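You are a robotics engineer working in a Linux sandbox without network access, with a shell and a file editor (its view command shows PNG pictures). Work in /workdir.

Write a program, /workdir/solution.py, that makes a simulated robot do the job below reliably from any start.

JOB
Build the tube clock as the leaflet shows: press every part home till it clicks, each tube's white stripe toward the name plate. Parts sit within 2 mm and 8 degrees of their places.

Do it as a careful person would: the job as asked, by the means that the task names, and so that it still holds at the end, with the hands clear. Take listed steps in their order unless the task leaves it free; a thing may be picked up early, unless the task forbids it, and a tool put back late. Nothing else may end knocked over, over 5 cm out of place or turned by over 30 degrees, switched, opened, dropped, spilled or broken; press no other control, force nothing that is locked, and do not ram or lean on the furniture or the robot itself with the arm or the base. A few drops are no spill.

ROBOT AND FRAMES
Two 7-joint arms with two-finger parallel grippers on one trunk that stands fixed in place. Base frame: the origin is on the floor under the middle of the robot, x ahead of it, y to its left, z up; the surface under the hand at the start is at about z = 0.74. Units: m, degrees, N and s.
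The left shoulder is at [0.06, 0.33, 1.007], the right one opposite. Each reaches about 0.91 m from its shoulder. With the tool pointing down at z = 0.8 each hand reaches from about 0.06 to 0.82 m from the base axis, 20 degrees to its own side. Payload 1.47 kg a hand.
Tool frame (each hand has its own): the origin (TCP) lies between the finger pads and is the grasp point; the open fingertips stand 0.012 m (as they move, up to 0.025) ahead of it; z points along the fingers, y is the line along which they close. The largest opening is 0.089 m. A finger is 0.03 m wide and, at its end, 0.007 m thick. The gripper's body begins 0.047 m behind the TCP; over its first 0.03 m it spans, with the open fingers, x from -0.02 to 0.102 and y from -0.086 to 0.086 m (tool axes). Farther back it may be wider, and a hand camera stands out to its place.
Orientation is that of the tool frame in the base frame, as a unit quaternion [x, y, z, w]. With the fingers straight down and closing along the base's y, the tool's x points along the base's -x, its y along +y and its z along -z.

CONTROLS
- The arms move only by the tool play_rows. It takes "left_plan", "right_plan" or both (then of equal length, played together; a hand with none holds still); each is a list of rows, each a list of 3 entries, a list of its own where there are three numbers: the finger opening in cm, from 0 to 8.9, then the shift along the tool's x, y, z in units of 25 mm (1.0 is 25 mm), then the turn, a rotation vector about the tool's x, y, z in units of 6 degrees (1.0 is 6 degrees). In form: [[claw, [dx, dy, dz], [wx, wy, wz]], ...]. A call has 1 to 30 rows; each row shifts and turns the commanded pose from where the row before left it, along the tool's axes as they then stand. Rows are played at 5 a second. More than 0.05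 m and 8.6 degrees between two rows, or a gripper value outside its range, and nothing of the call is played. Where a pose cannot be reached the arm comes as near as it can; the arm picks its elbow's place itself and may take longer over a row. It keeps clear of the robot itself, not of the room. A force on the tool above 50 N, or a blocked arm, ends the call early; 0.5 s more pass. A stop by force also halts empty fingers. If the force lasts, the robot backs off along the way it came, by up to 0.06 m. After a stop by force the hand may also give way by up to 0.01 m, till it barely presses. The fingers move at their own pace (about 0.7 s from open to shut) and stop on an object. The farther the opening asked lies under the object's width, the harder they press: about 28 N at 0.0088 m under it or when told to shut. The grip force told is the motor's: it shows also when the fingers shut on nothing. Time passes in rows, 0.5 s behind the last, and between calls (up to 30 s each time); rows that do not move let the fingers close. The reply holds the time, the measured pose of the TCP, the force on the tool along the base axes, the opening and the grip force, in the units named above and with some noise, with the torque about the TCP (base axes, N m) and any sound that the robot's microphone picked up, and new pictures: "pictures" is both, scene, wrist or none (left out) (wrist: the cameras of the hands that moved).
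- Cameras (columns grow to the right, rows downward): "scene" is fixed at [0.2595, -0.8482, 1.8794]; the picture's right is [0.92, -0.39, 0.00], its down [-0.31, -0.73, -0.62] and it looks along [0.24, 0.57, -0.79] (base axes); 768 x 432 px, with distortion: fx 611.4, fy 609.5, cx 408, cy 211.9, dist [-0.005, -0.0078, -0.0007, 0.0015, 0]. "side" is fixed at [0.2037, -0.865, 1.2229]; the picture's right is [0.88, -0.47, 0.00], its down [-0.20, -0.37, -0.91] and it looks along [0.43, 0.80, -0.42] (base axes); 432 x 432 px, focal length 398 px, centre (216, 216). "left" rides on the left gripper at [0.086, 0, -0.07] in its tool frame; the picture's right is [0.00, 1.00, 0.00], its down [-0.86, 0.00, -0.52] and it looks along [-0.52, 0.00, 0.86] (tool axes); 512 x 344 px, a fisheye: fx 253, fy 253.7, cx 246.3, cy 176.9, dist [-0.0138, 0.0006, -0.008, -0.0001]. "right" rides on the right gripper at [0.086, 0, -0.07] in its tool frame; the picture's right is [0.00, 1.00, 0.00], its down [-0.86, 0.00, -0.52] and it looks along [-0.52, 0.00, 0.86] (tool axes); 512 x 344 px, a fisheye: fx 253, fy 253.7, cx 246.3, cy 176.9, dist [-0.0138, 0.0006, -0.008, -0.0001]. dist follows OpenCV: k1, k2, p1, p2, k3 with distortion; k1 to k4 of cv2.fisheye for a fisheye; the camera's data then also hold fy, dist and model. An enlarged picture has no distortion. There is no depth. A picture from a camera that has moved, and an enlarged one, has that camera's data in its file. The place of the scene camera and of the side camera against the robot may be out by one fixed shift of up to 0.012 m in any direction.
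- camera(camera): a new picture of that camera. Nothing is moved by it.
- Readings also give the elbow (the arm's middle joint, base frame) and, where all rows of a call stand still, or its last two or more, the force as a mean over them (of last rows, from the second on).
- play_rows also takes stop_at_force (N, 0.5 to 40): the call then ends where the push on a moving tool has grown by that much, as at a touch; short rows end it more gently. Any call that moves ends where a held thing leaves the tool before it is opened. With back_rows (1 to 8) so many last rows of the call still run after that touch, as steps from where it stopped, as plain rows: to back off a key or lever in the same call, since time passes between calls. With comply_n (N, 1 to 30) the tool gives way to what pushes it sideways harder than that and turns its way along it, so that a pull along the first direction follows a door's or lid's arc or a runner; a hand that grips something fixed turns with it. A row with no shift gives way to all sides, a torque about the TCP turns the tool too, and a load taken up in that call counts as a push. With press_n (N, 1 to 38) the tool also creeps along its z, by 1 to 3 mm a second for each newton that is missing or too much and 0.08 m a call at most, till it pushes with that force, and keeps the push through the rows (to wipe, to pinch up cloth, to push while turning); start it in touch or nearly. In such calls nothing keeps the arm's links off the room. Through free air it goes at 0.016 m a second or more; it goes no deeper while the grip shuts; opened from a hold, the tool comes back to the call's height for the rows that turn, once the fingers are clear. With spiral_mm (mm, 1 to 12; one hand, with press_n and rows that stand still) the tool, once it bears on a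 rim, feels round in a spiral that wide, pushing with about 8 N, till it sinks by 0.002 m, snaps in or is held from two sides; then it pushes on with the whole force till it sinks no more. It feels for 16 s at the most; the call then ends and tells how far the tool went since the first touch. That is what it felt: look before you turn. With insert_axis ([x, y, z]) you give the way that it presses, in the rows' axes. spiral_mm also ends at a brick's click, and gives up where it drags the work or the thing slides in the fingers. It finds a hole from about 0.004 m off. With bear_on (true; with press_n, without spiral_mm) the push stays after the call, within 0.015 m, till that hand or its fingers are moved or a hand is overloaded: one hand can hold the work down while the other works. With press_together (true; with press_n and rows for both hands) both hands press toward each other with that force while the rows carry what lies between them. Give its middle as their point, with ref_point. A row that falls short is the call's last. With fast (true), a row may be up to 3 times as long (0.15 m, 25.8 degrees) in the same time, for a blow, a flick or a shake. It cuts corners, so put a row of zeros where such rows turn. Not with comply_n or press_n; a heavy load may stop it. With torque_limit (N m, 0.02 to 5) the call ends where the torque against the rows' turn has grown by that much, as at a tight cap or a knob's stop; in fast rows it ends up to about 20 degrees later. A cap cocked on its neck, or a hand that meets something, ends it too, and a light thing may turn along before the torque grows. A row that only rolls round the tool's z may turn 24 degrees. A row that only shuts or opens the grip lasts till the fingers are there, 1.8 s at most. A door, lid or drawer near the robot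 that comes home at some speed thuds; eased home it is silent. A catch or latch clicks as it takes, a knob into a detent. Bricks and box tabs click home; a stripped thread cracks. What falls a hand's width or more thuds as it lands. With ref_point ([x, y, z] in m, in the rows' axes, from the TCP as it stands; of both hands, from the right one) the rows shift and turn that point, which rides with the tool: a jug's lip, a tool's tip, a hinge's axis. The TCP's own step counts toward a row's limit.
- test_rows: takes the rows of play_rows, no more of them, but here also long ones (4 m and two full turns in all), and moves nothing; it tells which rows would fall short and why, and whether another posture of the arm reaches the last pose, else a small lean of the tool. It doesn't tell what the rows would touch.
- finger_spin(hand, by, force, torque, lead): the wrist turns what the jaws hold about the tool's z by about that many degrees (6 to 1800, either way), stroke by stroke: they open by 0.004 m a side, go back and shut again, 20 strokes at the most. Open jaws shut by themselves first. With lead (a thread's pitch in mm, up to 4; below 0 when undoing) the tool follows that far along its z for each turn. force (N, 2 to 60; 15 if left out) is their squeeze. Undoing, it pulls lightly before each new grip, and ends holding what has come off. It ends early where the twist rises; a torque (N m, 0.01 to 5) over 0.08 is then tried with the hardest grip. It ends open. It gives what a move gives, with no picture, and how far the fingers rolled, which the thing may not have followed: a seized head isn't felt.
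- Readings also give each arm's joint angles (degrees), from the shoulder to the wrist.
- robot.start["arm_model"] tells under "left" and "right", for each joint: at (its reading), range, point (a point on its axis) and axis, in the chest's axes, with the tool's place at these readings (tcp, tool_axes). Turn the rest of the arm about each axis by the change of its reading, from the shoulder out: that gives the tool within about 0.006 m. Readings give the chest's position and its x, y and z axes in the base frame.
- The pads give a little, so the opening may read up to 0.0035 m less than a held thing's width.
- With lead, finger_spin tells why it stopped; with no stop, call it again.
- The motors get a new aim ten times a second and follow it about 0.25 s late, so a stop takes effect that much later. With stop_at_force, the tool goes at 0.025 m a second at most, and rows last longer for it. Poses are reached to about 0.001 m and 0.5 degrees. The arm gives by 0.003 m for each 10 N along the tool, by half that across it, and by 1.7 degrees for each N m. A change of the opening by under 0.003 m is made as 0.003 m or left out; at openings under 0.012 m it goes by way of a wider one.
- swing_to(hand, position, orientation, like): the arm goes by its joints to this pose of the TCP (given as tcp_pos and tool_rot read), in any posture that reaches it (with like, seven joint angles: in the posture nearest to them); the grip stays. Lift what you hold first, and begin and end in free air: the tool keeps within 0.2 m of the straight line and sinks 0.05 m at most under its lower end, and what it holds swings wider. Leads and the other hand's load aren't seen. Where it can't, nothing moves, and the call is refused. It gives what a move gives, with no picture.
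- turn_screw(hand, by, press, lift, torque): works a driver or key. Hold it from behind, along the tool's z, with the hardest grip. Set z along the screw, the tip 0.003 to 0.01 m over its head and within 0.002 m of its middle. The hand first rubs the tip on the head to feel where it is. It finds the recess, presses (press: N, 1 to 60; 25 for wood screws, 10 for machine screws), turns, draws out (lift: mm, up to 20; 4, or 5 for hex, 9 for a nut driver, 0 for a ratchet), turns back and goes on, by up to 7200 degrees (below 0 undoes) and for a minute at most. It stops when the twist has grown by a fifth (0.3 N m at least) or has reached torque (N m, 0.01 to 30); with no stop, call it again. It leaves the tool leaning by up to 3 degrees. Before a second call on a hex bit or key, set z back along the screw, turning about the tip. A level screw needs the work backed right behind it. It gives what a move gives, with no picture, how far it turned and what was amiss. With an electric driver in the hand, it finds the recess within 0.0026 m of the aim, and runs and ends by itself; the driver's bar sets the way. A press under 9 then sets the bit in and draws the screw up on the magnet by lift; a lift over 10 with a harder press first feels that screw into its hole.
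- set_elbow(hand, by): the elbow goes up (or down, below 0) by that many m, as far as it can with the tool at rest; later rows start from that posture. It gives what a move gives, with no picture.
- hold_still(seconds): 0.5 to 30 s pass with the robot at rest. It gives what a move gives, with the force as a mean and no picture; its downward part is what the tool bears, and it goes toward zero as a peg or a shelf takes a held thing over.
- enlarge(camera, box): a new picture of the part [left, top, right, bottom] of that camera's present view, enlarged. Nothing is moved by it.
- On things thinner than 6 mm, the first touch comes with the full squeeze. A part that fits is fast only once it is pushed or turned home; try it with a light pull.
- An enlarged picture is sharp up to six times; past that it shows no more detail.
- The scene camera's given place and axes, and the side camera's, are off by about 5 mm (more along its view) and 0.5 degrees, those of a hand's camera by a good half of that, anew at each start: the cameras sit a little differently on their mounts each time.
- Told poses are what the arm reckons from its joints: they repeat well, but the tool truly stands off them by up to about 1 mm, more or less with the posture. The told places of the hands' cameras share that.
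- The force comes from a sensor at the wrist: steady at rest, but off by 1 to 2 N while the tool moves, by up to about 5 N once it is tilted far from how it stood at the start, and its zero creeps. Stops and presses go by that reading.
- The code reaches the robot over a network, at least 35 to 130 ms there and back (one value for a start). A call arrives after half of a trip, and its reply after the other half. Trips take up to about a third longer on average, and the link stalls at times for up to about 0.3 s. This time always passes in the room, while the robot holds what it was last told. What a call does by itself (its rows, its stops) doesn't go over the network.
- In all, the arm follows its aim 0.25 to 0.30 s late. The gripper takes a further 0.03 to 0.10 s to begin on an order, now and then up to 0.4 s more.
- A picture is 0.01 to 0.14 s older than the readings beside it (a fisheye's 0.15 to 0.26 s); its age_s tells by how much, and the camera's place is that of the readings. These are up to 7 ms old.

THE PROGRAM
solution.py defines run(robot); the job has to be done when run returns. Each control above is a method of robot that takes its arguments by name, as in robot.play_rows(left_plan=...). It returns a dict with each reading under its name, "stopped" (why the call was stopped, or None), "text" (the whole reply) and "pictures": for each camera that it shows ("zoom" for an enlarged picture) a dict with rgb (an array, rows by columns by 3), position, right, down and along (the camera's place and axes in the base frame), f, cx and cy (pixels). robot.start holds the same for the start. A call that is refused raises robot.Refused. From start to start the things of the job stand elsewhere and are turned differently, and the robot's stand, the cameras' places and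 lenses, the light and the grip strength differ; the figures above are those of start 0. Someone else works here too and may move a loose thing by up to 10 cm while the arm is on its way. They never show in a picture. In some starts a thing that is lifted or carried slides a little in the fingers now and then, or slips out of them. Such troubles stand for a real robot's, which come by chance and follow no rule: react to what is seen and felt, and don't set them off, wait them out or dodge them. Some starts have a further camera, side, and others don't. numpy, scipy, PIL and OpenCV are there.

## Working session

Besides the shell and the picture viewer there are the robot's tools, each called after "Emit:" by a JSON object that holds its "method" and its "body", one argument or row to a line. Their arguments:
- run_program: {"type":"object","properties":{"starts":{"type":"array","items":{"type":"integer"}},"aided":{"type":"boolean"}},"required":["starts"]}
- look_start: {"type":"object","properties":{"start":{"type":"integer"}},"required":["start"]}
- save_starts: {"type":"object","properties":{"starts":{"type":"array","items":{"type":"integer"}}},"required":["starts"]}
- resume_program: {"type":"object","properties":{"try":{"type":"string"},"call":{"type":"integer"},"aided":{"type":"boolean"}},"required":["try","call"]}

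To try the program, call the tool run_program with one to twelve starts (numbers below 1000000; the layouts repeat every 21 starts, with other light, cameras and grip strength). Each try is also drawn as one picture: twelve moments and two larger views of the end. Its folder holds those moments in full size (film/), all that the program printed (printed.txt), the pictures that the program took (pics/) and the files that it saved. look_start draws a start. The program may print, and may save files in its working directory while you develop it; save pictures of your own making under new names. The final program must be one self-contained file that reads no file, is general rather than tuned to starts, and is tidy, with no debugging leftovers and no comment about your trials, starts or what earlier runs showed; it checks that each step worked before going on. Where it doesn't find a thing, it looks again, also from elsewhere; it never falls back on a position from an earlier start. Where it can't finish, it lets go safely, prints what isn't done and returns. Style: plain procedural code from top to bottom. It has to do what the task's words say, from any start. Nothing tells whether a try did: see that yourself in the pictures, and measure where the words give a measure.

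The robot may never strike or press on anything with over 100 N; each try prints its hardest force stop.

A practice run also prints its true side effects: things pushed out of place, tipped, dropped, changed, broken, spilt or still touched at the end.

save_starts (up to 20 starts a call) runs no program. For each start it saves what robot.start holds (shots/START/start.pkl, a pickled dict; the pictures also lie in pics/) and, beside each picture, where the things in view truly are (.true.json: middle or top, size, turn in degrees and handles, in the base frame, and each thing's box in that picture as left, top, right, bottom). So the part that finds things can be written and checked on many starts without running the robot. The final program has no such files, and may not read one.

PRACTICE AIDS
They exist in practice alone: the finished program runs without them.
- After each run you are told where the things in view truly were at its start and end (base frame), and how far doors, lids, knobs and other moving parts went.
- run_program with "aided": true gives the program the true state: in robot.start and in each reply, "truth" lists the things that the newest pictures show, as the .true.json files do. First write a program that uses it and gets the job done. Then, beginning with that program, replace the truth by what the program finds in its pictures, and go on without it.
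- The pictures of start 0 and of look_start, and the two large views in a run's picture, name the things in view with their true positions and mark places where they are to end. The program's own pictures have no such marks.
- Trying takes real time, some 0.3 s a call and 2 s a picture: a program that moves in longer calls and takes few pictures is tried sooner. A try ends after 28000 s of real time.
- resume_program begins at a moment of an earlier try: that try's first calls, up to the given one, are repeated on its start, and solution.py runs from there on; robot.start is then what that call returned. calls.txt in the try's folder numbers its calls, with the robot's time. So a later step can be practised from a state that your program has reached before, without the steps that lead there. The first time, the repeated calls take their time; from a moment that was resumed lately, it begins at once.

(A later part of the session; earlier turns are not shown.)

```bash
cd /workdir; cat src/a_geom.py src/b_model.py src/c_vision.py
```

```text
from functools import cache
from itertools import islice

import cv2
import numpy as np
from scipy.ndimage import map_coordinates
from scipy.spatial.transform import Rotation

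MM = 0.001
TABLE_Z = 0.74
HANDS = ("left", "right")
X, Y, Z = np.eye(3)


# ---------------------------------------------------------------- poses

def shift(x=0.0, y=0.0, z=0.0):
    """A pose (4 x 4) that only translates."""
    pose = np.eye(4)
    pose[:3, 3] = x, y, z
    return pose


def spin(axis, degrees):
    """A pose that only turns; the axis may carry a length of its own."""
    pose = np.eye(4)
    pose[:3, :3] = cv2.Rodrigues(np.radians(degrees) * np.asarray(axis, float))[0]
    return pose


def turned_about(point, yaw):
    """A turn about the upright through a point."""
    return shift(*point) @ spin(Z, yaw) @ shift(*-point)


def inverse(pose):
    return np.linalg.inv(pose)


def place(pose, points):
    return np.asarray(points) @ pose[:3, :3].T + pose[:3, 3]


def turn_vector(pose):
    """The turn of a pose as a rotation vector in degrees."""
    return np.degrees(Rotation.from_matrix(pose[:3, :3]).as_rotvec())


def heading(vector):
    return np.degrees(np.arctan2(vector[1], vector[0]))


def wrap(degrees):
    return (degrees + 180) % 360 - 180


def tilt_of(pose):
    return np.degrees(np.arccos(np.clip(pose[2, 2], -1, 1)))


def apart(a, b):
    """The level distance between two poses."""
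    return np.hypot(*(a[:2, 3] - b[:2, 3]))


# ---------------------------------------------------------------- shapes
# A thing is a list of convex solids (colour, corners, traced), lowest first, given in mm
# from the middle of its foot. The outlines of the traced solids serve for measuring.

def block(colour, x, y, z0, z1, half_x, half_y, traced=False):
    corners = [[x + a * half_x, y + b * half_y, z] for z in {z0, z1} for a in (-1, 1) for b in (-1, 1)]
    return colour, np.array(corners) * MM, traced


def lathe(colour, x, y, profile, traced=False):
    """A round solid from its (height, radius) pairs."""
    angles = np.arange(32) * np.pi / 16
    corners = [[x + r * np.cos(a), y + r * np.sin(a), z] for z, r in profile for a in angles]
    return colour, np.array(corners) * MM, traced


def board(colour, length):
    return [block("black", 0, -9, 0, 6, length / 2 - 3, 1.3), block("black", 0, 9, 0, 6, length / 2 - 6, 1.3),
            block(colour, 0, 0, 6, 7.6, length / 2, 11.5), block(colour, 0, 0, 7.6, 7.6, length / 2, 11.5, True)]


MODULES = {"timer": (-10, 28, "red"), "logic": (-54, 44, "blue"),
           "buzzer": (66, 20, "yellow"), "power": (30, 36, "green")}
TUBE_XS = (-101, -71, -15, 15, 71, 101)
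LAMP_XS = (-43, 43)
KNOB_XS = (-108, 108)

SHAPES = {
    "timer": board("red", 28) + [
        block("silver", 10.5, 2, 7.6, 10.8, 1.2, 3.8), lathe("black", -2, 1.8, [(7.6, 9), (13.6, 9)]),
        lathe("black", -2, 1.8, [(13.6, 8.3), (15.6, 8.3)]), lathe("silver", -2, 1.8, [(15.6, 7.9)], True)],
    "logic": board("blue", 44) + [
        block("black", 13, 1.5, 7.6, 9.6, 5, 4.5), block("silver", -7, 1.6, 7.6, 15.6, 12, 8.5),
        block("silver", -7, 1.6, 15.5, 15.5, 11.6, 8.1, True)],
    "buzzer": board("yellow", 20) + [
        lathe("black", 0, 2, [(7.6, 8), (16.5, 8), (17.3, 7.2)], True), lathe("silver", 0, 2, [(17.3, 1.4)], True)],
    "power": board("green", 36) + [
        lathe("navy", 10, 2, [(7.6, 4.4), (18.3, 4.4)], True), block("yellow", -6, 1.5, 7.6, 18.1, 8.3, 8.2, True),
        block("black", -6, 1.5, 18.5, 18.5, 2.8, 8.3)],
    "hood": [block("smoke", 0, 0, 0, 26.3, 84.3, 20, True)],
    "knob": [lathe("shade", 0, 0, [(0, 11), (15, 11)]), lathe("brass", 0, 0, [(15, 10.45)], True)],
    "lamp": [lathe("brass", 0, 0, [(0, 2.3), (7, 2.3)]), lathe("black", 0, 0, [(6.8, 5.45), (25.3, 5.45)], True),
             lathe("orange", 0, 0, [(25.3, 4), (38.7, 4), (40.7, 3.46), (42.2, 2), (42.7, 0.5)], True)],
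    "tube": [lathe("black", 0, 0, [(0, 6), (7.5, 6)]), lathe("black", 0, 0, [(7.6, 10.9), (16.3, 10.9)], True),
             lathe("glass", 0, 0, [(17, 9.3), (54, 9.3), (59, 5)]), lathe("beige", 0, 0, [(49, 7.6)], True)],
    "plinth": [block("brown", 0, 0, 0, 22, 129.5, 57), block("black", 0, 0, 23.6, 23.6, 124, 51.5)]
    + [block(colour, x, 27, 23.6, 23.6, length / 2 + 1, 14) for x, length, colour in MODULES.values()]
    + [block("white", x, y, 29.8, 29.8, length / 2 - short, 3.06, True)
       for x, length, _ in MODULES.values() for y, short in ((18, 1.28), (36, 4.28))]
    + [lathe("white", x, -26, [(30.2, 12 if x in TUBE_XS else 6)], True) for x in TUBE_XS + LAMP_XS],
}


def tip_reach(gap):
    """How far the fingertips stand ahead of the TCP at an opening."""
    return np.sqrt(0.055 ** 2 - ((gap - 0.019) / 2) ** 2) - 0.0296


def hand_solids(gap):
    """The gripper in its tool frame: both fingers with their knuckles, then palm, wrist and cameras."""
    half, tip = gap / 2 / MM, tip_reach(gap) / MM
    solids = []
    for side in (-1, 1):
        solids += [block("hand", 0, side * (half + 3.5), tip - 12, tip, 15, 3.5),
                   block("hand", 0, side * (half + 7), tip - 47, tip - 12, 15.5, 7),
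                   block("hand", 0, side * (34 + 0.7 * half), -70, tip - 47, 13, 24)]
    return solids + [block("hand", 0, 0, -90, -47, 24, 52), block("hand", 0, 0, -260, -90, 42, 50),
                     block("hand", 88, 0, -100, -60, 18, 15), block("hand", -48, 0, -125, -80, 14, 17)]


# ---------------------------------------------------------------- pictures

def project(picture, points):
    """The pixels at which points of the base frame show."""
    local = place(inverse(picture["pose"]), points)
    x, y, z = local[..., 0], local[..., 1], local[..., 2]
    if picture.get("model") == "fisheye":
        radius = np.maximum(np.hypot(x, y), 1e-9)
        angle = np.arctan2(radius, z)
        scale = angle * np.polyval(np.r_[picture["dist"][::-1], 1], angle ** 2) / radius
    else:
        scale = 1 / np.maximum(z, 1e-3)
    return np.stack([picture["cx"] + picture["f"] * x * scale,
                     picture["cy"] + picture.get("fy", picture["f"]) * y * scale], -1)


def camera_pose(picture):
    pose = shift(*picture["position"])
    pose[:3, :3] = np.array([picture["right"], picture["down"], picture["along"]]).T
    return pose


def remount(picture, correction):
    """The picture with its camera set right on its mount."""
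    mount = picture["mount"] @ correction
    return dict(picture, mount=mount, pose=mount @ inverse(picture["mount"]) @ picture["pose"])


def draw_solids(picture, solids, pose, size):
    """A map of which solid (counted from 1) shows at each pixel."""
    labels = np.zeros(size, np.uint8)
    for number, (_, corners, _) in enumerate(solids, 1):
        hull = cv2.convexHull(project(picture, place(pose, corners)).astype(np.float32))
        cv2.fillConvexPoly(labels, np.round(hull * 16).astype(np.int32), number, shift=4)
    return labels


def outline(picture, corners, pose):
    """Points along a solid's outline as the camera sees it, with their outward directions."""
    pixels = project(picture, place(pose, corners))
    order = cv2.convexHull(pixels.astype(np.float32), returnPoints=False).ravel()
    ring = np.r_[order, order[0]]
    run = np.r_[0, np.cumsum(np.linalg.norm(np.diff(corners[ring], axis=0), axis=1))]
    steps = np.linspace(0, run[-1], int(np.clip(run[-1] / (2 * MM), 16, 80)), endpoint=False) + 0.3 * MM
    points = np.stack([np.interp(steps, run, corners[ring, k]) for k in range(3)], 1)
    along = np.diff(pixels[ring], axis=0)[np.searchsorted(run, steps).clip(1, len(order)) - 1]
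    return points, along[:, ::-1] * [1, -1] / np.maximum(np.linalg.norm(along, axis=1), 1e-9)[:, None]


def sample(image, pixels, order=1):
    """An image's values at pixels; 0 outside it."""
    return map_coordinates(image, [pixels[..., 1], pixels[..., 0]], order=order)


def trace_edges(picture, solids, pose, reach):
    """Find a thing's outlines within reach (m) of where the pose puts them.

    Gives the model's points, the pixels found for them, the outward directions, the pixels
    per metre and the edges' contrast."""
    labels = draw_solids(picture, solids, pose, picture["free"].shape)
    found = [(np.zeros((0, 3)), np.zeros((0, 2)), np.zeros((0, 2)), np.zeros(0), np.zeros(0))]
    for number, (colour, corners, traced) in enumerate(solids, 1):
        if not traced:
            continue
        points, normals = outline(picture, corners, pose)
        pixels = project(picture, place(pose, points))
        scale = picture["f"] / np.linalg.norm(place(pose, corners.mean(0)) - picture["pose"][:3, 3])
        steps = np.arange(-1, 1.001, 0.5 / max(2.5, round(reach * scale))) * max(2.5, round(reach * scale))
        lines = pixels[:, None] + steps[:, None] * normals[:, None]
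        seen = (sample(labels, pixels - 2 * normals, 0) == number) & (sample(labels, pixels + 2 * normals, 0) < number)
        seen &= sample(picture["free"], lines, 0).all(1)
        if not seen.any():
            continue
        points, normals, pixels, lines = points[seen], normals[seen], pixels[seen], lines[seen]
        across = normals[:, None, ::-1] * [1.5, -1.5]
        profiles = np.stack([sum(sample(layer, lines + k * across) for k in (-1, 0, 1)) / 3
                             for layer in picture["layers"]], -1)
        rim = np.stack([sample(layer, pixels - max(3, reach * scale / 2) * normals) for layer in picture["layers"]], -1)
        unlike = np.linalg.norm(profiles - (255 if colour == "white" else np.median(rim, 0)), axis=-1)
        rise = unlike[:, 2:] - unlike[:, :-2]
        rows, peak = np.arange(len(rise)), rise[:, 1:-1].argmax(1) + 1
        before, top, after = (rise[rows, peak + k] for k in (-1, 0, 1))
        offset = steps[peak + 1] + 0.25 * (before - after) / np.minimum(before - 2 * top + after, -1e-6)
        contrast = top * (top >= before) * (top >= after)
        found.append((points, pixels + offset[:, None] * normals, normals, np.full(len(points), scale), contrast))
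    return [np.concatenate(column) for column in zip(*found)]


def nudge(values):
    """A small motion from three shifts (mm) and three turns (degrees)."""
    return shift(*np.asarray(values[:3]) * MM) @ spin(values[3:6], 1)


def fit_pose(pictures, solids, pose, slack, reach=3.0, mount_slack=1e-3):
    """Refine a pose by a thing's outlines.

    slack tells how far it may be off in its own axes (three times mm, three times degrees).
    Gives the pose, the share of the outline that agrees and the correction of the camera."""
    slack = np.r_[np.maximum(slack, 1e-3), np.ones(6) * mount_slack]
    values, share = np.zeros(12), 0.0

    def corrected(values):
        return pose @ nudge(values[:6] * slack[:6]), [remount(p, nudge(values[6:] * slack[6:])) for p in pictures]

    def misses(values):
        now, views = corrected(values)
        return np.concatenate([((project(view, place(now, points)) - pixels) * normals).sum(1) / scale / MM
                               for view, (points, pixels, normals, scale, _) in zip(views, edges)])

    for step in reach, max(0.6 * reach, 0.8), max(0.3 * reach, 0.8), 0.8, 0.6:
        now, views = corrected(values)
        edges = [trace_edges(view, solids, now, step * MM) for view in views]
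        weight = np.clip((np.concatenate([edge[4] for edge in edges]) - 1) / 3, 0, 1)
        if weight.sum() < 8:
            return pose, 0.0, np.eye(4)
        miss = misses(values)
        slopes = np.stack([(misses(values + 0.01 * unit) - miss) / 0.01 for unit in np.eye(12)], 1)
        change = np.zeros(12)
        for width in np.geomspace(step, 0.25 * step, 8):
            trust = weight / (1 + ((miss + slopes @ change) / width) ** 2) ** 2 / (3 * width) ** 2
            change = -np.linalg.solve(slopes.T * trust @ slopes + np.eye(12), slopes.T * trust @ miss + values)
        values = values + change
        share = np.mean((np.abs(miss + slopes @ change) < 0.35) & (weight > 0.3))
    return corrected(values)[0], share, nudge(values[6:] * slack[6:])
```

```bash
cd /workdir; cat src/d_find.py src/e_motion.py
```

```text
# ---------------------------------------------------------------- finding things

# Red over green, blue over green and brightness, as logarithms against the table: middle and spread.
COLOURS = {
    "table": ((0, 0, 0), (0.035, 0.03, 0.25)), "wood": ((0.5, -0.58, 0.2), (0.05, 0.07, 0.2)),
    "black": ((0.16, -0.1, -0.95), (0.12, 0.1, 0.33)), "brown": ((0.42, -0.26, -0.48), (0.1, 0.09, 0.22)),
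    "red": ((1, -0.22, -0.7), (0.33, 0.08, 0.4)), "blue": ((-0.08, 0.27, -0.55), (0.18, 0.13, 0.25)),
    "yellow": ((0.42, -0.95, 0), (0.08, 0.38, 0.3)), "green": ((-0.3, -0.55, -0.42), (0.27, 0.16, 0.22)),
    "brass": ((0.46, -0.9, 0.1), (0.05, 0.14, 0.35)), "shade": ((0.25, -0.45, -0.45), (0.14, 0.2, 0.25)),
    "orange": ((0.8, -0.6, -0.4), (0.15, 0.22, 0.28)), "navy": ((0.13, 0.03, -0.86), (0.1, 0.18, 0.3)),
    "silver": ((0.27, -0.22, 0.45), (0.05, 0.05, 0.4)), "white": ((0.28, -0.24, 0.25), (0.05, 0.05, 0.5)),
    "beige": ((0.28, -0.25, 0.1), (0.05, 0.05, 0.22)), "smoke": ((0.23, -0.14, -0.17), (0.04, 0.04, 0.15)),
    "glass": ((0.14, -0.09, -0.21), (0.09, 0.08, 0.3)),
}
LAYER = {colour: number for number, colour in enumerate(COLOURS)}

# The colours that give a thing away, each with the height (mm) at which it shows on an upright thing.
KEYS = {"timer": {"red": 8}, "logic": {"blue": 8, "silver": 15}, "buzzer": {"yellow": 8, "black": 16},
        "power": {"green": 8, "yellow": 17}, "hood": {"smoke": 26}, "knob": {"brass": 14},
        "lamp": {"orange": 34}, "tube": {"black": 12, "beige": 50}, "plinth": {"black": 24}}
ROUND = ("knob", "lamp", "tube")
# The angles by which a thing may have tipped over, each with how far (mm) it is then off the table.
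TIPS = {"lamp": [(90, 0), (45, 7)], "tube": [(88, 0)]}

CELL = 2 * MM
GRID = np.stack(np.meshgrid(np.arange(0.25, 1.05, CELL), np.arange(-0.75, 0.8, CELL), [TABLE_Z], indexing="ij"), -1)[:, :, 0]


def cell_of(points):
    """Row and column of points in the maps of the table."""
    cells = np.round((np.asarray(points)[..., :2] - GRID[0, 0, :2]) / CELL).astype(int)
    return tuple(np.moveaxis(cells.clip(0, np.array(GRID.shape[:2]) - 1), -1, 0))


def weigh_colours(picture, thinning=1):
    """The picture, with every so many pixels kept, and how strongly each speaks for each colour."""
    picture = dict(picture, **{key: picture[key] / thinning for key in ("f", "fy", "cx", "cy") if key in picture})
    picture["free"] = picture["free"][::thinning, ::thinning]
    picture["layers"] = red, _, blue = [layer[::thinning, ::thinning] for layer in picture["layers"]]
    table = blue >= min(1.25, np.quantile(blue / (red + 2), 0.9)) * (red + 2)
    logs = [np.log(layer / (np.median(layer[table]) + 1) + 0.1) for layer in picture["layers"]]
    features = logs[0] - logs[1], logs[2] - logs[1], logs[1]
    density = np.stack([(1 + sum(((feature - m) / s) ** 2 for feature, m, s in zip(features, middle, spread)) / 6) ** -4
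                        / float(np.prod(spread)) for middle, spread in COLOURS.values()])
    others = density[1:].mean(0) + 2
    evidence = np.log(density / (0.5 * density[0] + others)).clip(-1.5, 1.5)
    evidence[0] = np.log(density[0] / others).clip(-2, 0.7)
    ground = np.maximum(evidence[0], evidence[LAYER["wood"]].clip(-2, 0.4))
    return dict(picture, evidence=np.r_[evidence, [ground]] * picture["free"])


def table_map(pictures, colour, height):
    """How strongly the pictures speak for a colour at a height (mm) over each cell of the table."""
    total, weight = -0.3, 0.3
    for picture in pictures:
        if height not in picture.setdefault("cells", {}):
            picture["cells"][height] = project(picture, GRID + height * MM * Z).astype(np.float32)
        evidence, free = (cv2.remap(layer, picture["cells"][height], None, cv2.INTER_LINEAR)
                          for layer in (picture["evidence"][LAYER[colour]], picture["free"].astype(np.float32)))
        nearness = (0.4 / np.linalg.norm(GRID - picture["pose"][:3, 3], axis=-1)) ** 2
        total, weight = total + nearness * evidence, weight + nearness * free
    return total / weight


def corners_of(solids, pose):
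    return place(pose, np.concatenate([corners for _, corners, _ in solids]))


def middle_of(solids, pose):
    corners = corners_of(solids, np.eye(4))
    return place(pose, (corners.min(0) + corners.max(0)) / 2)


def resting(solids, turn, spot):
    """The pose of a thing that is turned so and rests on the table with its middle over the spot."""
    x, y, _ = spot - middle_of(solids, turn)
    return shift(x, y, TABLE_Z - corners_of(solids, turn)[:, 2].min()) @ turn


def agreement(pictures, solids, pose, shifts):
    """For each shift of the pose, how well the thing's colours and the bare table or wood round it match the pictures."""
    middle, total, weight = middle_of(solids, pose), 0, 1e-9
    layers = np.array([-1] + [LAYER[colour] for colour, _, _ in solids])
    for picture in pictures:
        scale = picture["f"] / np.linalg.norm(middle - picture["pose"][:3, 3])
        rim = int(3 * MM * scale + 1.5)
        pixels = project(picture, corners_of(solids, pose))
        corner, size = pixels.min(0).astype(int) - rim, np.ptp(pixels, axis=0).astype(int) + 2 * rim + 2
        labels = draw_solids(dict(picture, cx=picture["cx"] - corner[0], cy=picture["cy"] - corner[1]),
                             solids, pose, size[::-1])
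        rows, columns = np.nonzero(cv2.dilate(labels, np.ones((2 * rim + 1,) * 2, np.uint8)))
        chosen = np.linspace(0, len(rows) - 1, min(len(rows), 250 + 50 * len(solids))).astype(int)
        rows, columns = rows[chosen], columns[chosen]
        moves = np.round(project(picture, middle + shifts) - project(picture, middle)).astype(int) + corner
        at = tuple((moves[:, k, None] + index).clip(0, limit - 1)
                   for k, index, limit in zip((1, 0), (rows, columns), picture["free"].shape))
        labels = labels[rows, columns]
        share = np.where(labels > 0, 1 / max(1, np.sum(labels > 0)), 0.5 / max(1, np.sum(labels == 0)))
        seen = picture["free"][at] @ (share * (labels > 0))
        total = total + scale * (seen * (picture["evidence"][(layers[labels],) + at] @ share) - 0.1 * (1 - seen))
        weight = weight + scale * (0.9 * seen + 0.1)
    return total / weight


def match(pictures, solids, poses, radius):
    """The best score and pose of a thing that is within a radius, and a few degrees of yaw, of one of the poses."""
    best = -np.inf, None
    for yaw_step in 4, 1.5, 0:
        steps = np.linspace(-radius, radius, 2 * int(min(radius / (1.5 * MM), 6)) + 1)
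        shifts = np.stack(np.meshgrid(steps, steps, [0]), -1).reshape(-1, 3)
        for pose in poses:
            scores = agreement(pictures, solids, pose, shifts) - (0.15 if tilt_of(pose) > 5 else 0)
            if scores.max() > best[0]:
                best = scores.max(), shift(*shifts[scores.argmax()]) @ pose
        radius = max(radius / 3, 1.6 * MM)
        poses = [turned_about(middle_of(solids, best[1]), k * yaw_step) @ best[1] for k in (0, -1, 1, -2, 2)]
    return best


def ways_to_rest(kind, spot):
    """The poses in which a thing may be found at a spot: upright, or fallen over."""
    return [shift(z=height * MM) @ resting(SHAPES[kind], spin(Z, yaw) @ spin(Y if kind in ROUND else X, tip), spot)
            for tip, height in [(0, 0)] + TIPS.get(kind, [])
            for yaw in ([0] if kind in ROUND and tip % 180 == 0 else range(0, 360, 15))]


def candidates(pictures, kind, allowed, count):
    """The places at which a kind's colours show best, with bare table round them."""
    sizes = np.ptp(corners_of(SHAPES[kind], np.eye(4)), axis=0)
    upright, fallen = (np.mean([table_map(pictures, colour, min(height, most)) for colour, height in KEYS[kind].items()], 0)
                       for most in (100, 8))
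    bare = 0.6 * table_map(pictures, "table", 8)
    blur = 0.25 * sizes[:2].min() / CELL
    strength = np.max([cv2.GaussianBlur(colours - bare, (0, 0), blur)
                       + cv2.GaussianBlur(1.7 * bare - colours, (0, 0), 5 * blur) for colours in (upright, fallen)], 0)
    strength[~allowed] = -np.inf
    spots = []
    for _ in range(count):
        spots.append(GRID[np.unravel_index(strength.argmax(), strength.shape)])
        strength[np.linalg.norm(GRID - spots[-1], axis=-1) < max(0.5 * sizes.max(), 0.025)] = -np.inf
    return spots


def best_views(pictures, spot):
    """The three nearest pictures that show a spot."""
    seeing = [picture for picture in pictures if sample(picture["free"], project(picture, spot[None]), 0)[0]]
    return sorted(seeing, key=lambda picture: np.linalg.norm(picture["pose"][:3, 3] - spot))[:3]


def search(pictures, kind, solids, allowed, count):
    """The likeliest poses of things of a kind, each with its score, the best first."""
    radius = {"plinth": 0.06, "hood": 0.05}.get(kind, 0.015)
    found = [match(best_views(pictures, spot), solids, ways_to_rest(kind, spot), radius)
             for spot in candidates(pictures, kind, allowed, count) if best_views(pictures, spot)]
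    return sorted(found, key=lambda entry: -entry[0])


def stripe_heading(picture, pose):
    """Which way a standing tube's white stripe faces, or None if the picture does not show it."""
    angles = heading(picture["pose"][:3, 3] - pose[:3, 3]) + np.arange(-84, 85)
    ring = 11 * MM * np.stack([np.cos(np.radians(angles)), np.sin(np.radians(angles)), 0 * angles], 1)
    pixels = project(picture, pose[:3, 3] + ring[:, None] + np.outer(np.arange(10, 14.1, 0.5) * MM, Z))
    light = np.median(np.log(sample(np.min(picture["layers"], 0), pixels) + 8), 1)
    sums = np.convolve(light, np.ones(8) / 8, "valid")
    contrast = np.minimum(sums[12:-20], sums[20:-12]) - np.maximum(sums[:-32], sums[32:])
    if contrast.max() < 0.5:
        return None
    near = np.abs(np.arange(len(light)) - contrast.argmax() - 19.5) < 16
    return np.average(angles[near], weights=np.clip(2 * (light[near] - light[near].min()) / np.ptp(light[near]) - 0.7, 0, 0.6))
# ---------------------------------------------------------------- arms

ARMS = {}
SIDE = {"left": 1, "right": -1}
SWING_Z = 0.95
SWING_RADIUS = 0.64


class Setback(Exception):
    """A step did not work and has to be tried afresh."""


def take_readings(reply):
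    """Keep the newest readings of both arms."""
    for hand, arm in ARMS.items():
        if hand + "_tcp_pos" in reply:
            arm["tool"] = shift(*reply[hand + "_tcp_pos"])
            arm["tool"][:3, :3] = Rotation.from_quat(reply[hand + "_tool_rot"]).as_matrix()
            arm["gap"] = reply[hand + "_finger_gap"]
            arm["joints"] = np.array(reply[hand + "_joint angles"])
    return reply


def learn_arms(start):
    for hand in HANDS:
        model, chest = start["arm_model"][hand], np.array(start["chest position"])
        rest = shift(*(chest + model["tcp"]))
        rest[:3, :3] = Rotation.from_matrix(np.array(model["tool_axes"]).T).as_matrix()
        axes = np.array(model["axis"])
        ARMS[hand] = {"at": np.array(model["at"]), "range": np.array(model["range"]), "rest": rest,
                      "points": chest + model["point"], "axes": axes / np.linalg.norm(axes, axis=1)[:, None],
                      "opening": start[hand + "_finger_gap"], "lens": start["pictures"][hand], "fix": np.eye(4),
                      "load": None, "parked": False}
    take_readings(start)
    for arm in ARMS.values():
        arm["mount"] = inverse(arm["tool"]) @ camera_pose(arm["lens"])
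        arm["aim"] = arm["tool"]


def arm_chain(hand, joints):
    """The tool's pose and each joint's point and axis at these joint angles."""
    arm, moved, points, axes = ARMS[hand], np.eye(4), [], []
    for point, axis, angle in zip(arm["points"], arm["axes"], joints - arm["at"]):
        points.append(place(moved, point))
        axes.append(moved[:3, :3] @ axis)
        link = spin(axis, angle)
        link[:3, 3] = point - link[:3, :3] @ point
        moved = moved @ link
    return moved @ arm["rest"], np.array(points), np.array(axes)


def joints_for(hand, tool):
    """Joint angles of the elbow-up posture for a tool pose, or None if it is out of easy reach."""
    arm = ARMS[hand]
    wrist = place(tool, -0.25 * Z) - arm["points"][0]
    joints = np.array([heading(wrist) * arm["axes"][0, 2], 20, 0, 90, 0, 70, 0])
    now, _, axes = arm_chain(hand, joints)
    joints[6] = heading([now[:3, 0] @ tool[:3, 0], np.cross(now[:3, 0], tool[:3, 0]) @ axes[6]])
    low, high = arm["range"][:, 0] + 10, arm["range"][:, 1] - 10
    ease = np.array([1, 1, 0.35, 1, 0.6, 1, 1])
    for _ in range(25):
        now, points, axes = arm_chain(hand, joints)
        miss = np.r_[tool[:3, 3] - now[:3, 3], 0.25 * cv2.Rodrigues(tool[:3, :3] @ now[:3, :3].T)[0].ravel()]
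        if np.linalg.norm(miss) < 0.3 * MM:
            return joints if np.all((low < joints) & (joints < high)) else None
        jacobian = np.vstack([np.cross(axes, now[:3, 3] - points).T, 0.25 * axes.T]) * ease
        change = np.degrees(jacobian.T @ np.linalg.solve(jacobian @ jacobian.T + 2e-4 * np.eye(6), miss)) * ease
        joints = joints + change * min(1, 25 / np.abs(change).max())
    return None


def tool_down(yaw, lean=0.0):
    """The tool pointing down with its camera toward yaw, leaning so that the camera rises."""
    return spin(Z, yaw) @ spin(Y, -lean) @ spin(X, 180)


def raised(pose, height):
    return shift(z=height) @ pose


def overhead(hand, tool):
    """The pose over a tool pose from which the arm swings clear of everything."""
    outward = tool[:2, 3] - ARMS[hand]["points"][0, :2]
    return shift(*outward * min(0, SWING_RADIUS / np.linalg.norm(outward) - 1), max(0, SWING_Z - tool[2, 3])) @ tool


def check_load(hand):
    arm = ARMS[hand]
    if arm["load"] and arm["gap"] < arm["load"]["width"] - 3.5 * MM:
        raise Setback(f"the {arm['load']['kind']} slipped")


def play(robot, hand, poses, **options):
    """Lead the tool through poses, one a row. Unless the options ask for one, a stop is a setback."""
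    arm, rows = ARMS[hand], []
    for pose in poses:
        step, arm["aim"] = inverse(arm["aim"]) @ pose, pose
        rows.append([arm["opening"] * 100, (step[:3, 3] / 0.025).tolist(), (turn_vector(step) / 6).tolist()])
    for first in range(0, len(rows), 30):
        reply = take_readings(robot.play_rows(**{hand + "_plan": rows[first:first + 30]}, **options))
        if reply["stopped"]:
            break
    short = np.linalg.norm(arm["aim"][:3, 3] - arm["tool"][:3, 3]) > 5 * MM
    if reply["stopped"] or short or "press_n" in options:
        arm["aim"] = arm["tool"]
    check_load(hand)
    if not options and (reply["stopped"] or short):
        raise Setback(f"the {hand} arm was held up: {reply['stopped'] or 'it fell short'}")
    return reply


def stay(robot, hand, rows, **options):
    return play(robot, hand, [ARMS[hand]["aim"]] * rows, **options)


def move_straight(robot, hand, goal, pace=0.035, **options):
    """Move the tool along a line, by pace (m) a row."""
    start = ARMS[hand]["aim"]
    way, turn = goal[:3, 3] - start[:3, 3], turn_vector(inverse(start) @ goal)
    count = int(max(np.linalg.norm(way) / pace, np.linalg.norm(turn) / 8)) + 1
    return play(robot, hand, [shift(*way * k / count) @ start @ spin(turn, k / count) for k in range(1, count + 1)], **options)


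def set_opening(robot, hand, opening):
    ARMS[hand]["opening"] = float(np.clip(opening, 0, 0.089))
    return stay(robot, hand, 2)


def swing(robot, hand, goal):
    """Take the tool to a pose in free air, by way of the poses overhead."""
    arm, over = ARMS[hand], overhead(hand, goal)
    joints = joints_for(hand, over)
    if joints is None:
        raise Setback("a pose is out of reach")
    if not np.allclose(overhead(hand, arm["aim"]), arm["aim"], atol=2 * MM):
        move_straight(robot, hand, overhead(hand, arm["aim"]))
    reply = take_readings(robot.swing_to(hand=hand, position=over[:3, 3].tolist(), like=joints.tolist(),
                                         orientation=Rotation.from_matrix(over[:3, :3]).as_quat().tolist()))
    arm["aim"] = arm["tool"] if reply["stopped"] else over
    check_load(hand)
    if reply["stopped"]:
        raise Setback(f"the {hand} arm was held up: {reply['stopped']}")
    if not np.allclose(over, goal):
        move_straight(robot, hand, goal)


def park(robot, hand):
    if not ARMS[hand]["parked"]:
        swing(robot, hand, shift(0.28, 0.5 * SIDE[hand], 1.03) @ tool_down(35 * SIDE[hand]))
        ARMS[hand]["parked"] = True


def travel(robot, hand, goal):
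    """Swing one arm to a pose, with the other out of its way."""
    park(robot, HANDS[hand == "left"])
    ARMS[hand]["parked"] = False
    swing(robot, hand, goal)


def prepare(hand, picture):
    """Add to a hand camera's picture its pose, its smoothed layers and where the hand hides nothing."""
    arm = ARMS[hand]
    picture = remount(dict(picture, pose=camera_pose(picture), mount=arm["tool"] @ arm["mount"]), arm["fix"])
    free = draw_solids(picture, hand_solids(arm["gap"])[:7], arm["tool"], picture["rgb"].shape[:2]) == 0
    if picture.get("model") == "fisheye":
        rows, columns = np.indices(free.shape)
        free &= np.hypot(columns - picture["cx"], rows - picture["cy"]) < picture["f"]
    picture["free"] = cv2.erode(free.astype(np.uint8), np.ones((15, 15), np.uint8), borderValue=0)
    picture["layers"] = cv2.split(cv2.GaussianBlur(picture["rgb"].astype(np.float32), (0, 0), 0.8))
    return picture


def wide_view(robot, hand):
    take_readings(robot.hold_still(seconds=0.5))
    return prepare(hand, robot.camera(camera=hand)["pictures"][hand])


def close_up(robot, hand, points, margin=0.012):
    """An enlarged picture around points of the base frame."""
    arm = ARMS[hand]
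    take_readings(robot.hold_still(seconds=0.5))
    lens = dict(arm["lens"], pose=arm["tool"] @ arm["mount"])
    pixels = project(lens, points)
    distance = np.linalg.norm(np.mean(points, 0) - lens["pose"][:3, 3])
    size = np.array(lens["rgb"].shape[1::-1])
    half = np.clip(np.ptp(pixels, axis=0).max() / 2 + margin * lens["f"] / distance, 43, 150)
    middle = np.clip((pixels.min(0) + pixels.max(0)) / 2, half, size - half)
    box = np.r_[middle - half, middle + half].astype(int).tolist()
    return prepare(hand, robot.enlarge(camera=hand, box=box)["pictures"]["zoom"])
```

```bash
cd /workdir; cat src/f_world.py src/g_plan.py
```

```text
# ---------------------------------------------------------------- what is where

WORLD = {"plinth": None, "seated": []}
# Where the TCP goes to look over the table (ahead, to its own side), and how far the tool leans there.
VIEWS = ((0.4, 0.45, 45), (0.68, 0.42, 35), (0.66, 0.12, 35), (0.41, 0.08, 45))
WORK_AREA = (np.abs(GRID[..., 0] - 0.64) < 0.32) & (np.abs(GRID[..., 1]) < 0.7)
# Scores of a wide view above which a tall part is taken to stand there.
LIKELY = {"hood": 0.2, "lamp": -0.7, "tube": -0.1}


def untraced(solids, pose):
    return [(colour, place(pose, corners), False) for colour, corners, _ in solids]


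def assembly():
    """The plinth with the parts that sit on it, as one thing."""
    return SHAPES["plinth"] + [solid for kind, seat in WORLD["seated"] for solid in untraced(SHAPES[kind], seat)]


def widened(heights, margin):
    return cv2.dilate(heights, cv2.getStructuringElement(cv2.MORPH_ELLIPSE, (2 * round(margin / CELL) + 1,) * 2))


def footprint(solids, pose, margin):
    """A map of a thing's heights over the table, widened by a margin."""
    heights = np.zeros(GRID.shape[:2], np.float32)
    for _, corners, _ in sorted(untraced(solids, pose), key=lambda solid: solid[1][:, 2].max()):
        hull = cv2.convexHull(np.stack(cell_of(corners)[::-1], 1).astype(np.int32))
        cv2.fillConvexPoly(heights, hull, corners[:, 2].max() - TABLE_Z)
    return widened(heights, margin)


def map_heights(pictures):
    """How high things stand on the table: racks and small things by a rule of thumb, large ones as steep slopes."""
    bare = table_map(pictures, "table", 8)
    bare[footprint(SHAPES["plinth"], WORLD["plinth"], 0.014) > 0] = 1
    covered = (bare < -1.1).astype(np.uint8)
    large = cv2.morphologyEx(covered, cv2.MORPH_OPEN, np.ones((35, 35), np.uint8))
    wood = cv2.morphologyEx((table_map(pictures, "wood", 15) > 0).astype(np.uint8), cv2.MORPH_OPEN, np.ones((4, 4), np.uint8))
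    wood = cv2.morphologyEx(wood, cv2.MORPH_CLOSE, np.ones((9, 9), np.uint8))
    WORLD["fixed"] = np.maximum(0.015 * wood, 0.02 * large + 2.5 * CELL * cv2.distanceTransform(large, cv2.DIST_L2, 3))
    WORLD["loose"] = np.maximum(0.02 * covered * (1 - widened(wood, 0.006)), 0.0005 * (bare < -0.5))


def note_part(kind, pose):
    WORLD["loose"] = np.maximum(WORLD["loose"], footprint(SHAPES[kind], pose, 0.002))


def forget_part(kind, pose):
    """Take a part out of the map of obstacles, and its place out of the lists of finds."""
    under = footprint(SHAPES[kind], pose, 0.006)
    blobs = cv2.connectedComponents((WORLD["loose"] > 0).astype(np.uint8))[1]
    WORLD["loose"][np.isin(blobs, blobs[under > 0]) & (widened(under, 0.014) > 0)] = 0
    spot = middle_of(SHAPES[kind], pose)
    for other, finds in WORLD["finds"].items():
        finds[:] = [(score, find) for score, find in finds
                    if np.hypot(*(middle_of(SHAPES[other], find) - spot)[:2]) > (0.05 if other == "hood" else 0.015)]


def calibrate(robot, hand):
    """Measure the plinth from three sides, and from this how the hand's camera sits on its mount."""
    arm, plinth, pictures = ARMS[hand], WORLD["plinth"], []
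    outward = heading(plinth[:3, 3] - arm["points"][0])
    for side, along in (-120, 0.03), (0, -0.03), (120, 0):
        tool = shift(*place(plinth, [along, 0, 0.15 + along])) @ tool_down(outward + side)
        travel(robot, hand, shift(*overhead(hand, tool)[:2, 3] - tool[:2, 3]) @ tool)
        pictures.append(close_up(robot, hand, corners_of(SHAPES["plinth"], plinth), 0))
    rings = [(colour, corners, traced and len(corners) > 4) for colour, corners, traced in assembly()]
    for solids, reach in (rings, 6), (assembly(), 1):
        plinth, share, fix = fit_pose(pictures, solids, plinth, [5, 5, 0, 0, 0, 3], reach, [2, 2, 3, 0.4, 0.4, 0.4])
        pictures = [remount(picture, fix) for picture in pictures]
        arm["fix"] = arm["fix"] @ fix
    WORLD["plinth"] = plinth
    return share


def centre_camera(robot, hand):
    """Set the camera sideways so that it sees the fingers evenly about the tool's middle."""
    arm = ARMS[hand]
    set_opening(robot, hand, 0.02)
    fingers = [(colour, corners, k % 3 == 0) for k, (colour, corners, _) in enumerate(hand_solids(arm["gap"])[:6])]
    picture = close_up(robot, hand, corners_of(fingers[::3], arm["tool"]), 0.005)
    seen, share, _ = fit_pose([dict(picture, free=np.ones_like(picture["free"]))], fingers, arm["tool"], [2, 2, 2, 0, 0, 0])
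    aside = (inverse(arm["tool"]) @ seen)[1, 3]
    arm["fix"] = inverse(arm["mount"]) @ shift(y=-aside) @ arm["mount"] @ arm["fix"]


def survey(robot, kinds):
    """Look over the table with both hands for the plinth, the parts still needed and what is in the way."""
    pictures = []
    for hand in HANDS:
        set_opening(robot, hand, 0.089)
        for ahead, aside, lean in VIEWS:
            travel(robot, hand, shift(ahead, aside * SIDE[hand], 1.03) @ tool_down(0, lean))
            pictures.append(weigh_colours(wide_view(robot, hand)))
    score, plinth = search(pictures, "plinth", assembly(), WORK_AREA, 2)[0]
    if score < -0.4:
        raise Setback("the plinth is not to be seen")
    known = WORLD["plinth"]
    if known is None or apart(known, plinth) > 0.01 or abs(heading((inverse(known) @ plinth)[:2, 0])) > 5:
        WORLD["plinth"] = plinth
        for hand in HANDS[::-1]:
            calibrate(robot, hand)
            travel(robot, hand, shift(0.55, 0.45 * SIDE[hand], 1.0) @ tool_down(0, 20))
            centre_camera(robot, hand)
    map_heights(pictures)
    allowed = WORK_AREA & (footprint(SHAPES["plinth"], WORLD["plinth"], 0.004) == 0)
    WORLD["finds"] = {kind: search(pictures, kind, SHAPES[kind], allowed, kinds.count(kind) + 5) for kind in set(kinds)}
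    for kind, least in LIKELY.items():
        for score, pose in WORLD["finds"].get(kind, [])[:kinds.count(kind)]:
            if score > least:
                note_part(kind, pose)


# ---------------------------------------------------------------- planning grasps

IMPOSSIBLE = 1000
LIFT = 0.09
ALL_ROUND = range(0, 360, 15)
SYMMETRY = {"hood": (0, 180), "knob": ALL_ROUND, "lamp": ALL_ROUND}


def grip(start, end, width, directions, floor=-99, lean=-1, cost=0):
    """A way to hold a part (mm): the line that the pads touch, the width, where the camera may face, how low the
    fingertips may go, the lean up to which it can be pressed home like that, and how little the grip is liked."""
    return {"line": np.linspace(start, end, 12) * MM, "width": width * MM, "directions": directions,
            "floor": floor * MM, "lean": lean, "cost": cost}


def module_grips(kind, x, y, width, top):
    return [grip((x, y, 7.6), (x, y, top), width, (0, 180), 8.5, 0),
            grip((-6, 0, 6.8), (6, 0, 6.8), 23, (0, 180), cost=5),
            grip((0, -6, 6.8), (0, 6, 6.8), MODULES[kind][1], (90, 270), cost=5)]


GRIPS = {
    "timer": module_grips("timer", -2, 1.8, 18, 13.6), "logic": module_grips("logic", -7, 1.6, 17, 15.6),
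    "buzzer": module_grips("buzzer", 0, 2, 16, 16.5), "power": module_grips("power", -6, 1.5, 17, 18),
    "hood": [grip((0, 0, 10), (0, 0, 26), 40, (0, 180), 10, 10)],
    "knob": [grip((0, 0, 0), (0, 0, 15), 22, ALL_ROUND, lean=20)],
    "lamp": [grip((0, 0, 9), (0, 0, 25), 11, ALL_ROUND, 9, 60), grip((0, 0, 7), (0, 0, 25), 11, ALL_ROUND, 1.5, 60, 5),
             grip((0, 0, 26), (0, 0, 39), 8, ALL_ROUND, 26, 60, 25)],
    "tube": [grip((0, 0, 28), (0, 0, 54), 19, ALL_ROUND, 28, 20)],
}


def lay_pads(way, turn, pose):
    """The tool's pose in the part's frame that covers a grip's line best at a given turn, and the length covered."""
    tip = tip_reach(way["width"])
    across, deep = np.meshgrid(np.linspace(-12, 12, 9) * MM, np.arange(-8, 25, 0.5) * MM)
    origins = way["line"].mean(0) - place(turn, np.stack([across.ravel(), 0 * deep.ravel(), tip - deep.ravel()], 1))
    corners = origins[:, None] + place(turn, [[x, 0, z] for x in (-0.015, 0.015) for z in (tip, tip - 0.03)])
    clear = (corners[..., 2].min(1) > way["floor"]) & (place(pose, corners)[..., 2].min(1) > TABLE_Z + 1.5 * MM)
    line = (way["line"] - origins[:, None]) @ turn[:3, :3]
    inside = np.minimum(0.015 - np.abs(line[..., 0]), 0.015 - np.abs(line[..., 2] - tip + 0.015))
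    cover = clear * np.clip(inside / (2 * MM), 0, 1).mean(1) * np.linalg.norm(way["line"][-1] - way["line"][0])
    best = np.argmax(cover - 0.05 * np.abs(across.ravel()) - 0.001 * deep.ravel())
    return shift(*origins[best]) @ turn, cover[best]


def grasps(kind, pose, pressing):
    """The ways to take a part where it rests, each as cost, tool pose in the part's frame and width."""
    found = []
    for way in GRIPS[kind]:
        for direction in way["directions"]:
            if abs((pose @ spin(Z, direction))[2, 1]) > 0.2:
                continue
            for lean in range(-180, 180, 5):
                turn = tool_down(direction, lean)
                slant = 180 - tilt_of(pose @ turn)
                if slant < 58 and not (pressing and abs(lean) > way["lean"]):
                    grasp, cover = lay_pads(way, turn, pose)
                    if cover > 2 * MM:
                        cost = way["cost"] + 0.3 * slant + 0.4 * abs(lean) * pressing + 0.06 / cover
                        found.append((cost, grasp, way["width"]))
    return sorted(found, key=lambda entry: entry[0])


@cache
def hand_points(gap):
    """Points all over the gripper, the closer together the nearer to the fingertips."""
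    points = []
    for _, corners, _ in hand_solids(gap):
        low, high = corners.min(0), corners.max(0)
        step = 3 * MM if high[2] > -0.01 else 8 * MM
        grid = np.stack(np.meshgrid(*(np.linspace(a, b, int((b - a) / step) + 2) for a, b in zip(low, high))), -1)
        points.append(grid[((grid == low) | (grid == high)).any(-1)])
    return np.concatenate(points)


def obstacles():
    """Maps of the heights to keep above, with wider and wider margins, each with the cost of not doing so."""
    heights = np.max([WORLD["fixed"], WORLD["loose"], footprint(assembly(), WORLD["plinth"], 0)], 0).astype(np.float32)
    return [(cost, widened(heights, margin) + TABLE_Z) for cost, margin in ((IMPOSSIBLE, 0), (25, 0.002), (10, 0.006), (4, 0.016))]


def effort(hand, tool, gap, maps):
    """The cost of a tool pose, from the arm's stretch and the room round the hand."""
    stretch = np.linalg.norm(place(tool, -0.22 * Z) - ARMS[hand]["points"][0])
    if not 0.27 < stretch < 0.725:
        return IMPOSSIBLE
    points = place(tool, hand_points(gap))
    cells = cell_of(points)
    crowding = sum(cost for cost, heights in maps if (heights[cells] > points[:, 2]).any())
    return crowding + 20 * abs(stretch - 0.5) + 300 * max(0, stretch - 0.68, 0.35 - stretch)


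def outlook(tool):
    """The pose from which the camera sees, past the fingers, the place that a tool pose works on."""
    back = tool @ shift(-0.04, 0, -LIFT)
    return raised(back, max(0, tool[2, 3] + LIFT - back[2, 3]))


def can_visit(hand, tool, maps):
    return (effort(hand, tool, 0.05, maps[:2]) < IMPOSSIBLE
            and all(joints_for(hand, pose) is not None for pose in (tool, overhead(hand, tool))))


def can_work(hand, tool, maps):
    return can_visit(hand, outlook(tool), maps) and all(joints_for(hand, raised(tool, up)) is not None for up in (0, LIFT))


def best_move(kind, pose, targets, pressing, maps):
    """The cheapest way to carry a part to one of the targets, which come with costs of their own, or None."""
    least, move = IMPOSSIBLE, None
    for cost, grasp, width in grasps(kind, pose, pressing) if targets else []:
        for hand in HANDS:
            taking = cost + effort(hand, pose @ grasp, width + 0.012, maps) if cost < least else IMPOSSIBLE
            if taking >= least:
                continue
            totals = np.array([taking + extra + effort(hand, target @ grasp, width + 0.006, maps) for extra, target in targets])
            if totals.min() >= least or not can_work(hand, pose @ grasp, maps):
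                continue
            for k in totals.argsort()[:6]:
                if totals[k] < least and can_work(hand, targets[k][1] @ grasp, maps):
                    least = totals[k] - 1
                    move = {"hand": hand, "kind": kind, "grasp": grasp, "width": width, "target": targets[k][1],
                            "pressing": pressing}
    return move


def free_spots(pose, seat, maps):
    """Roomy places on the table for a part to wait at, handy for the arm nearest to its seat, each with its cost."""
    room = CELL * cv2.distanceTransform((maps[0][1] <= np.float32(TABLE_Z)).astype(np.uint8), cv2.DIST_L2, 3)
    shoulder = min((arm["points"][0] for arm in ARMS.values()), key=lambda point: np.linalg.norm(point - seat[:3, 3]))
    stretch = np.linalg.norm((GRID - shoulder)[..., :2], axis=-1)
    cost = (500 * np.maximum(0, 0.08 - room) + 400 * np.maximum(0, np.abs(stretch - 0.5) - 0.1)
            + 20 * np.linalg.norm(GRID - pose[:3, 3], axis=-1))
    cost[(room < 0.03) | (GRID[..., 0] < 0.4) | ~WORK_AREA] = IMPOSSIBLE
    spots = []
    while len(spots) < 5 and cost.min() < IMPOSSIBLE:
        spots.append((cost.min(), GRID[np.unravel_index(cost.argmin(), cost.shape)]))
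        cost[np.linalg.norm(GRID - spots[-1][1], axis=-1) < 0.12] = IMPOSSIBLE
    return spots


def plan_move(kind, pose, seat, ready):
    """The next move for a part: to its seat if it is ready and that can be done, else to a better place on the table."""
    maps = obstacles()
    seats = [(0, seat @ spin(Z, yaw)) for yaw in SYMMETRY.get(kind, (0,))] if ready else []
    spots, tilt = free_spots(pose, seat, maps), tilt_of(pose)

    def waiting(tip):
        return [(cost, resting(SHAPES[kind], spin(Z, yaw) @ tip, spot)) for cost, spot in spots for yaw in range(0, 360, 30)]

    lying = shift(*-pose[:3, 3]) @ pose
    for targets, pressing in (seats, True), (waiting(np.eye(4)), False):
        move = best_move(kind, pose, targets, pressing, maps)
        if not move and tilt > 70:
            onward = (entry for entry in waiting(lying) if best_move(kind, entry[1], targets, pressing, maps))
            move = best_move(kind, pose, list(islice(onward, 6)), False, maps)
        if move:
            return move
    raise Setback(f"there is no way to take the {kind}")
```

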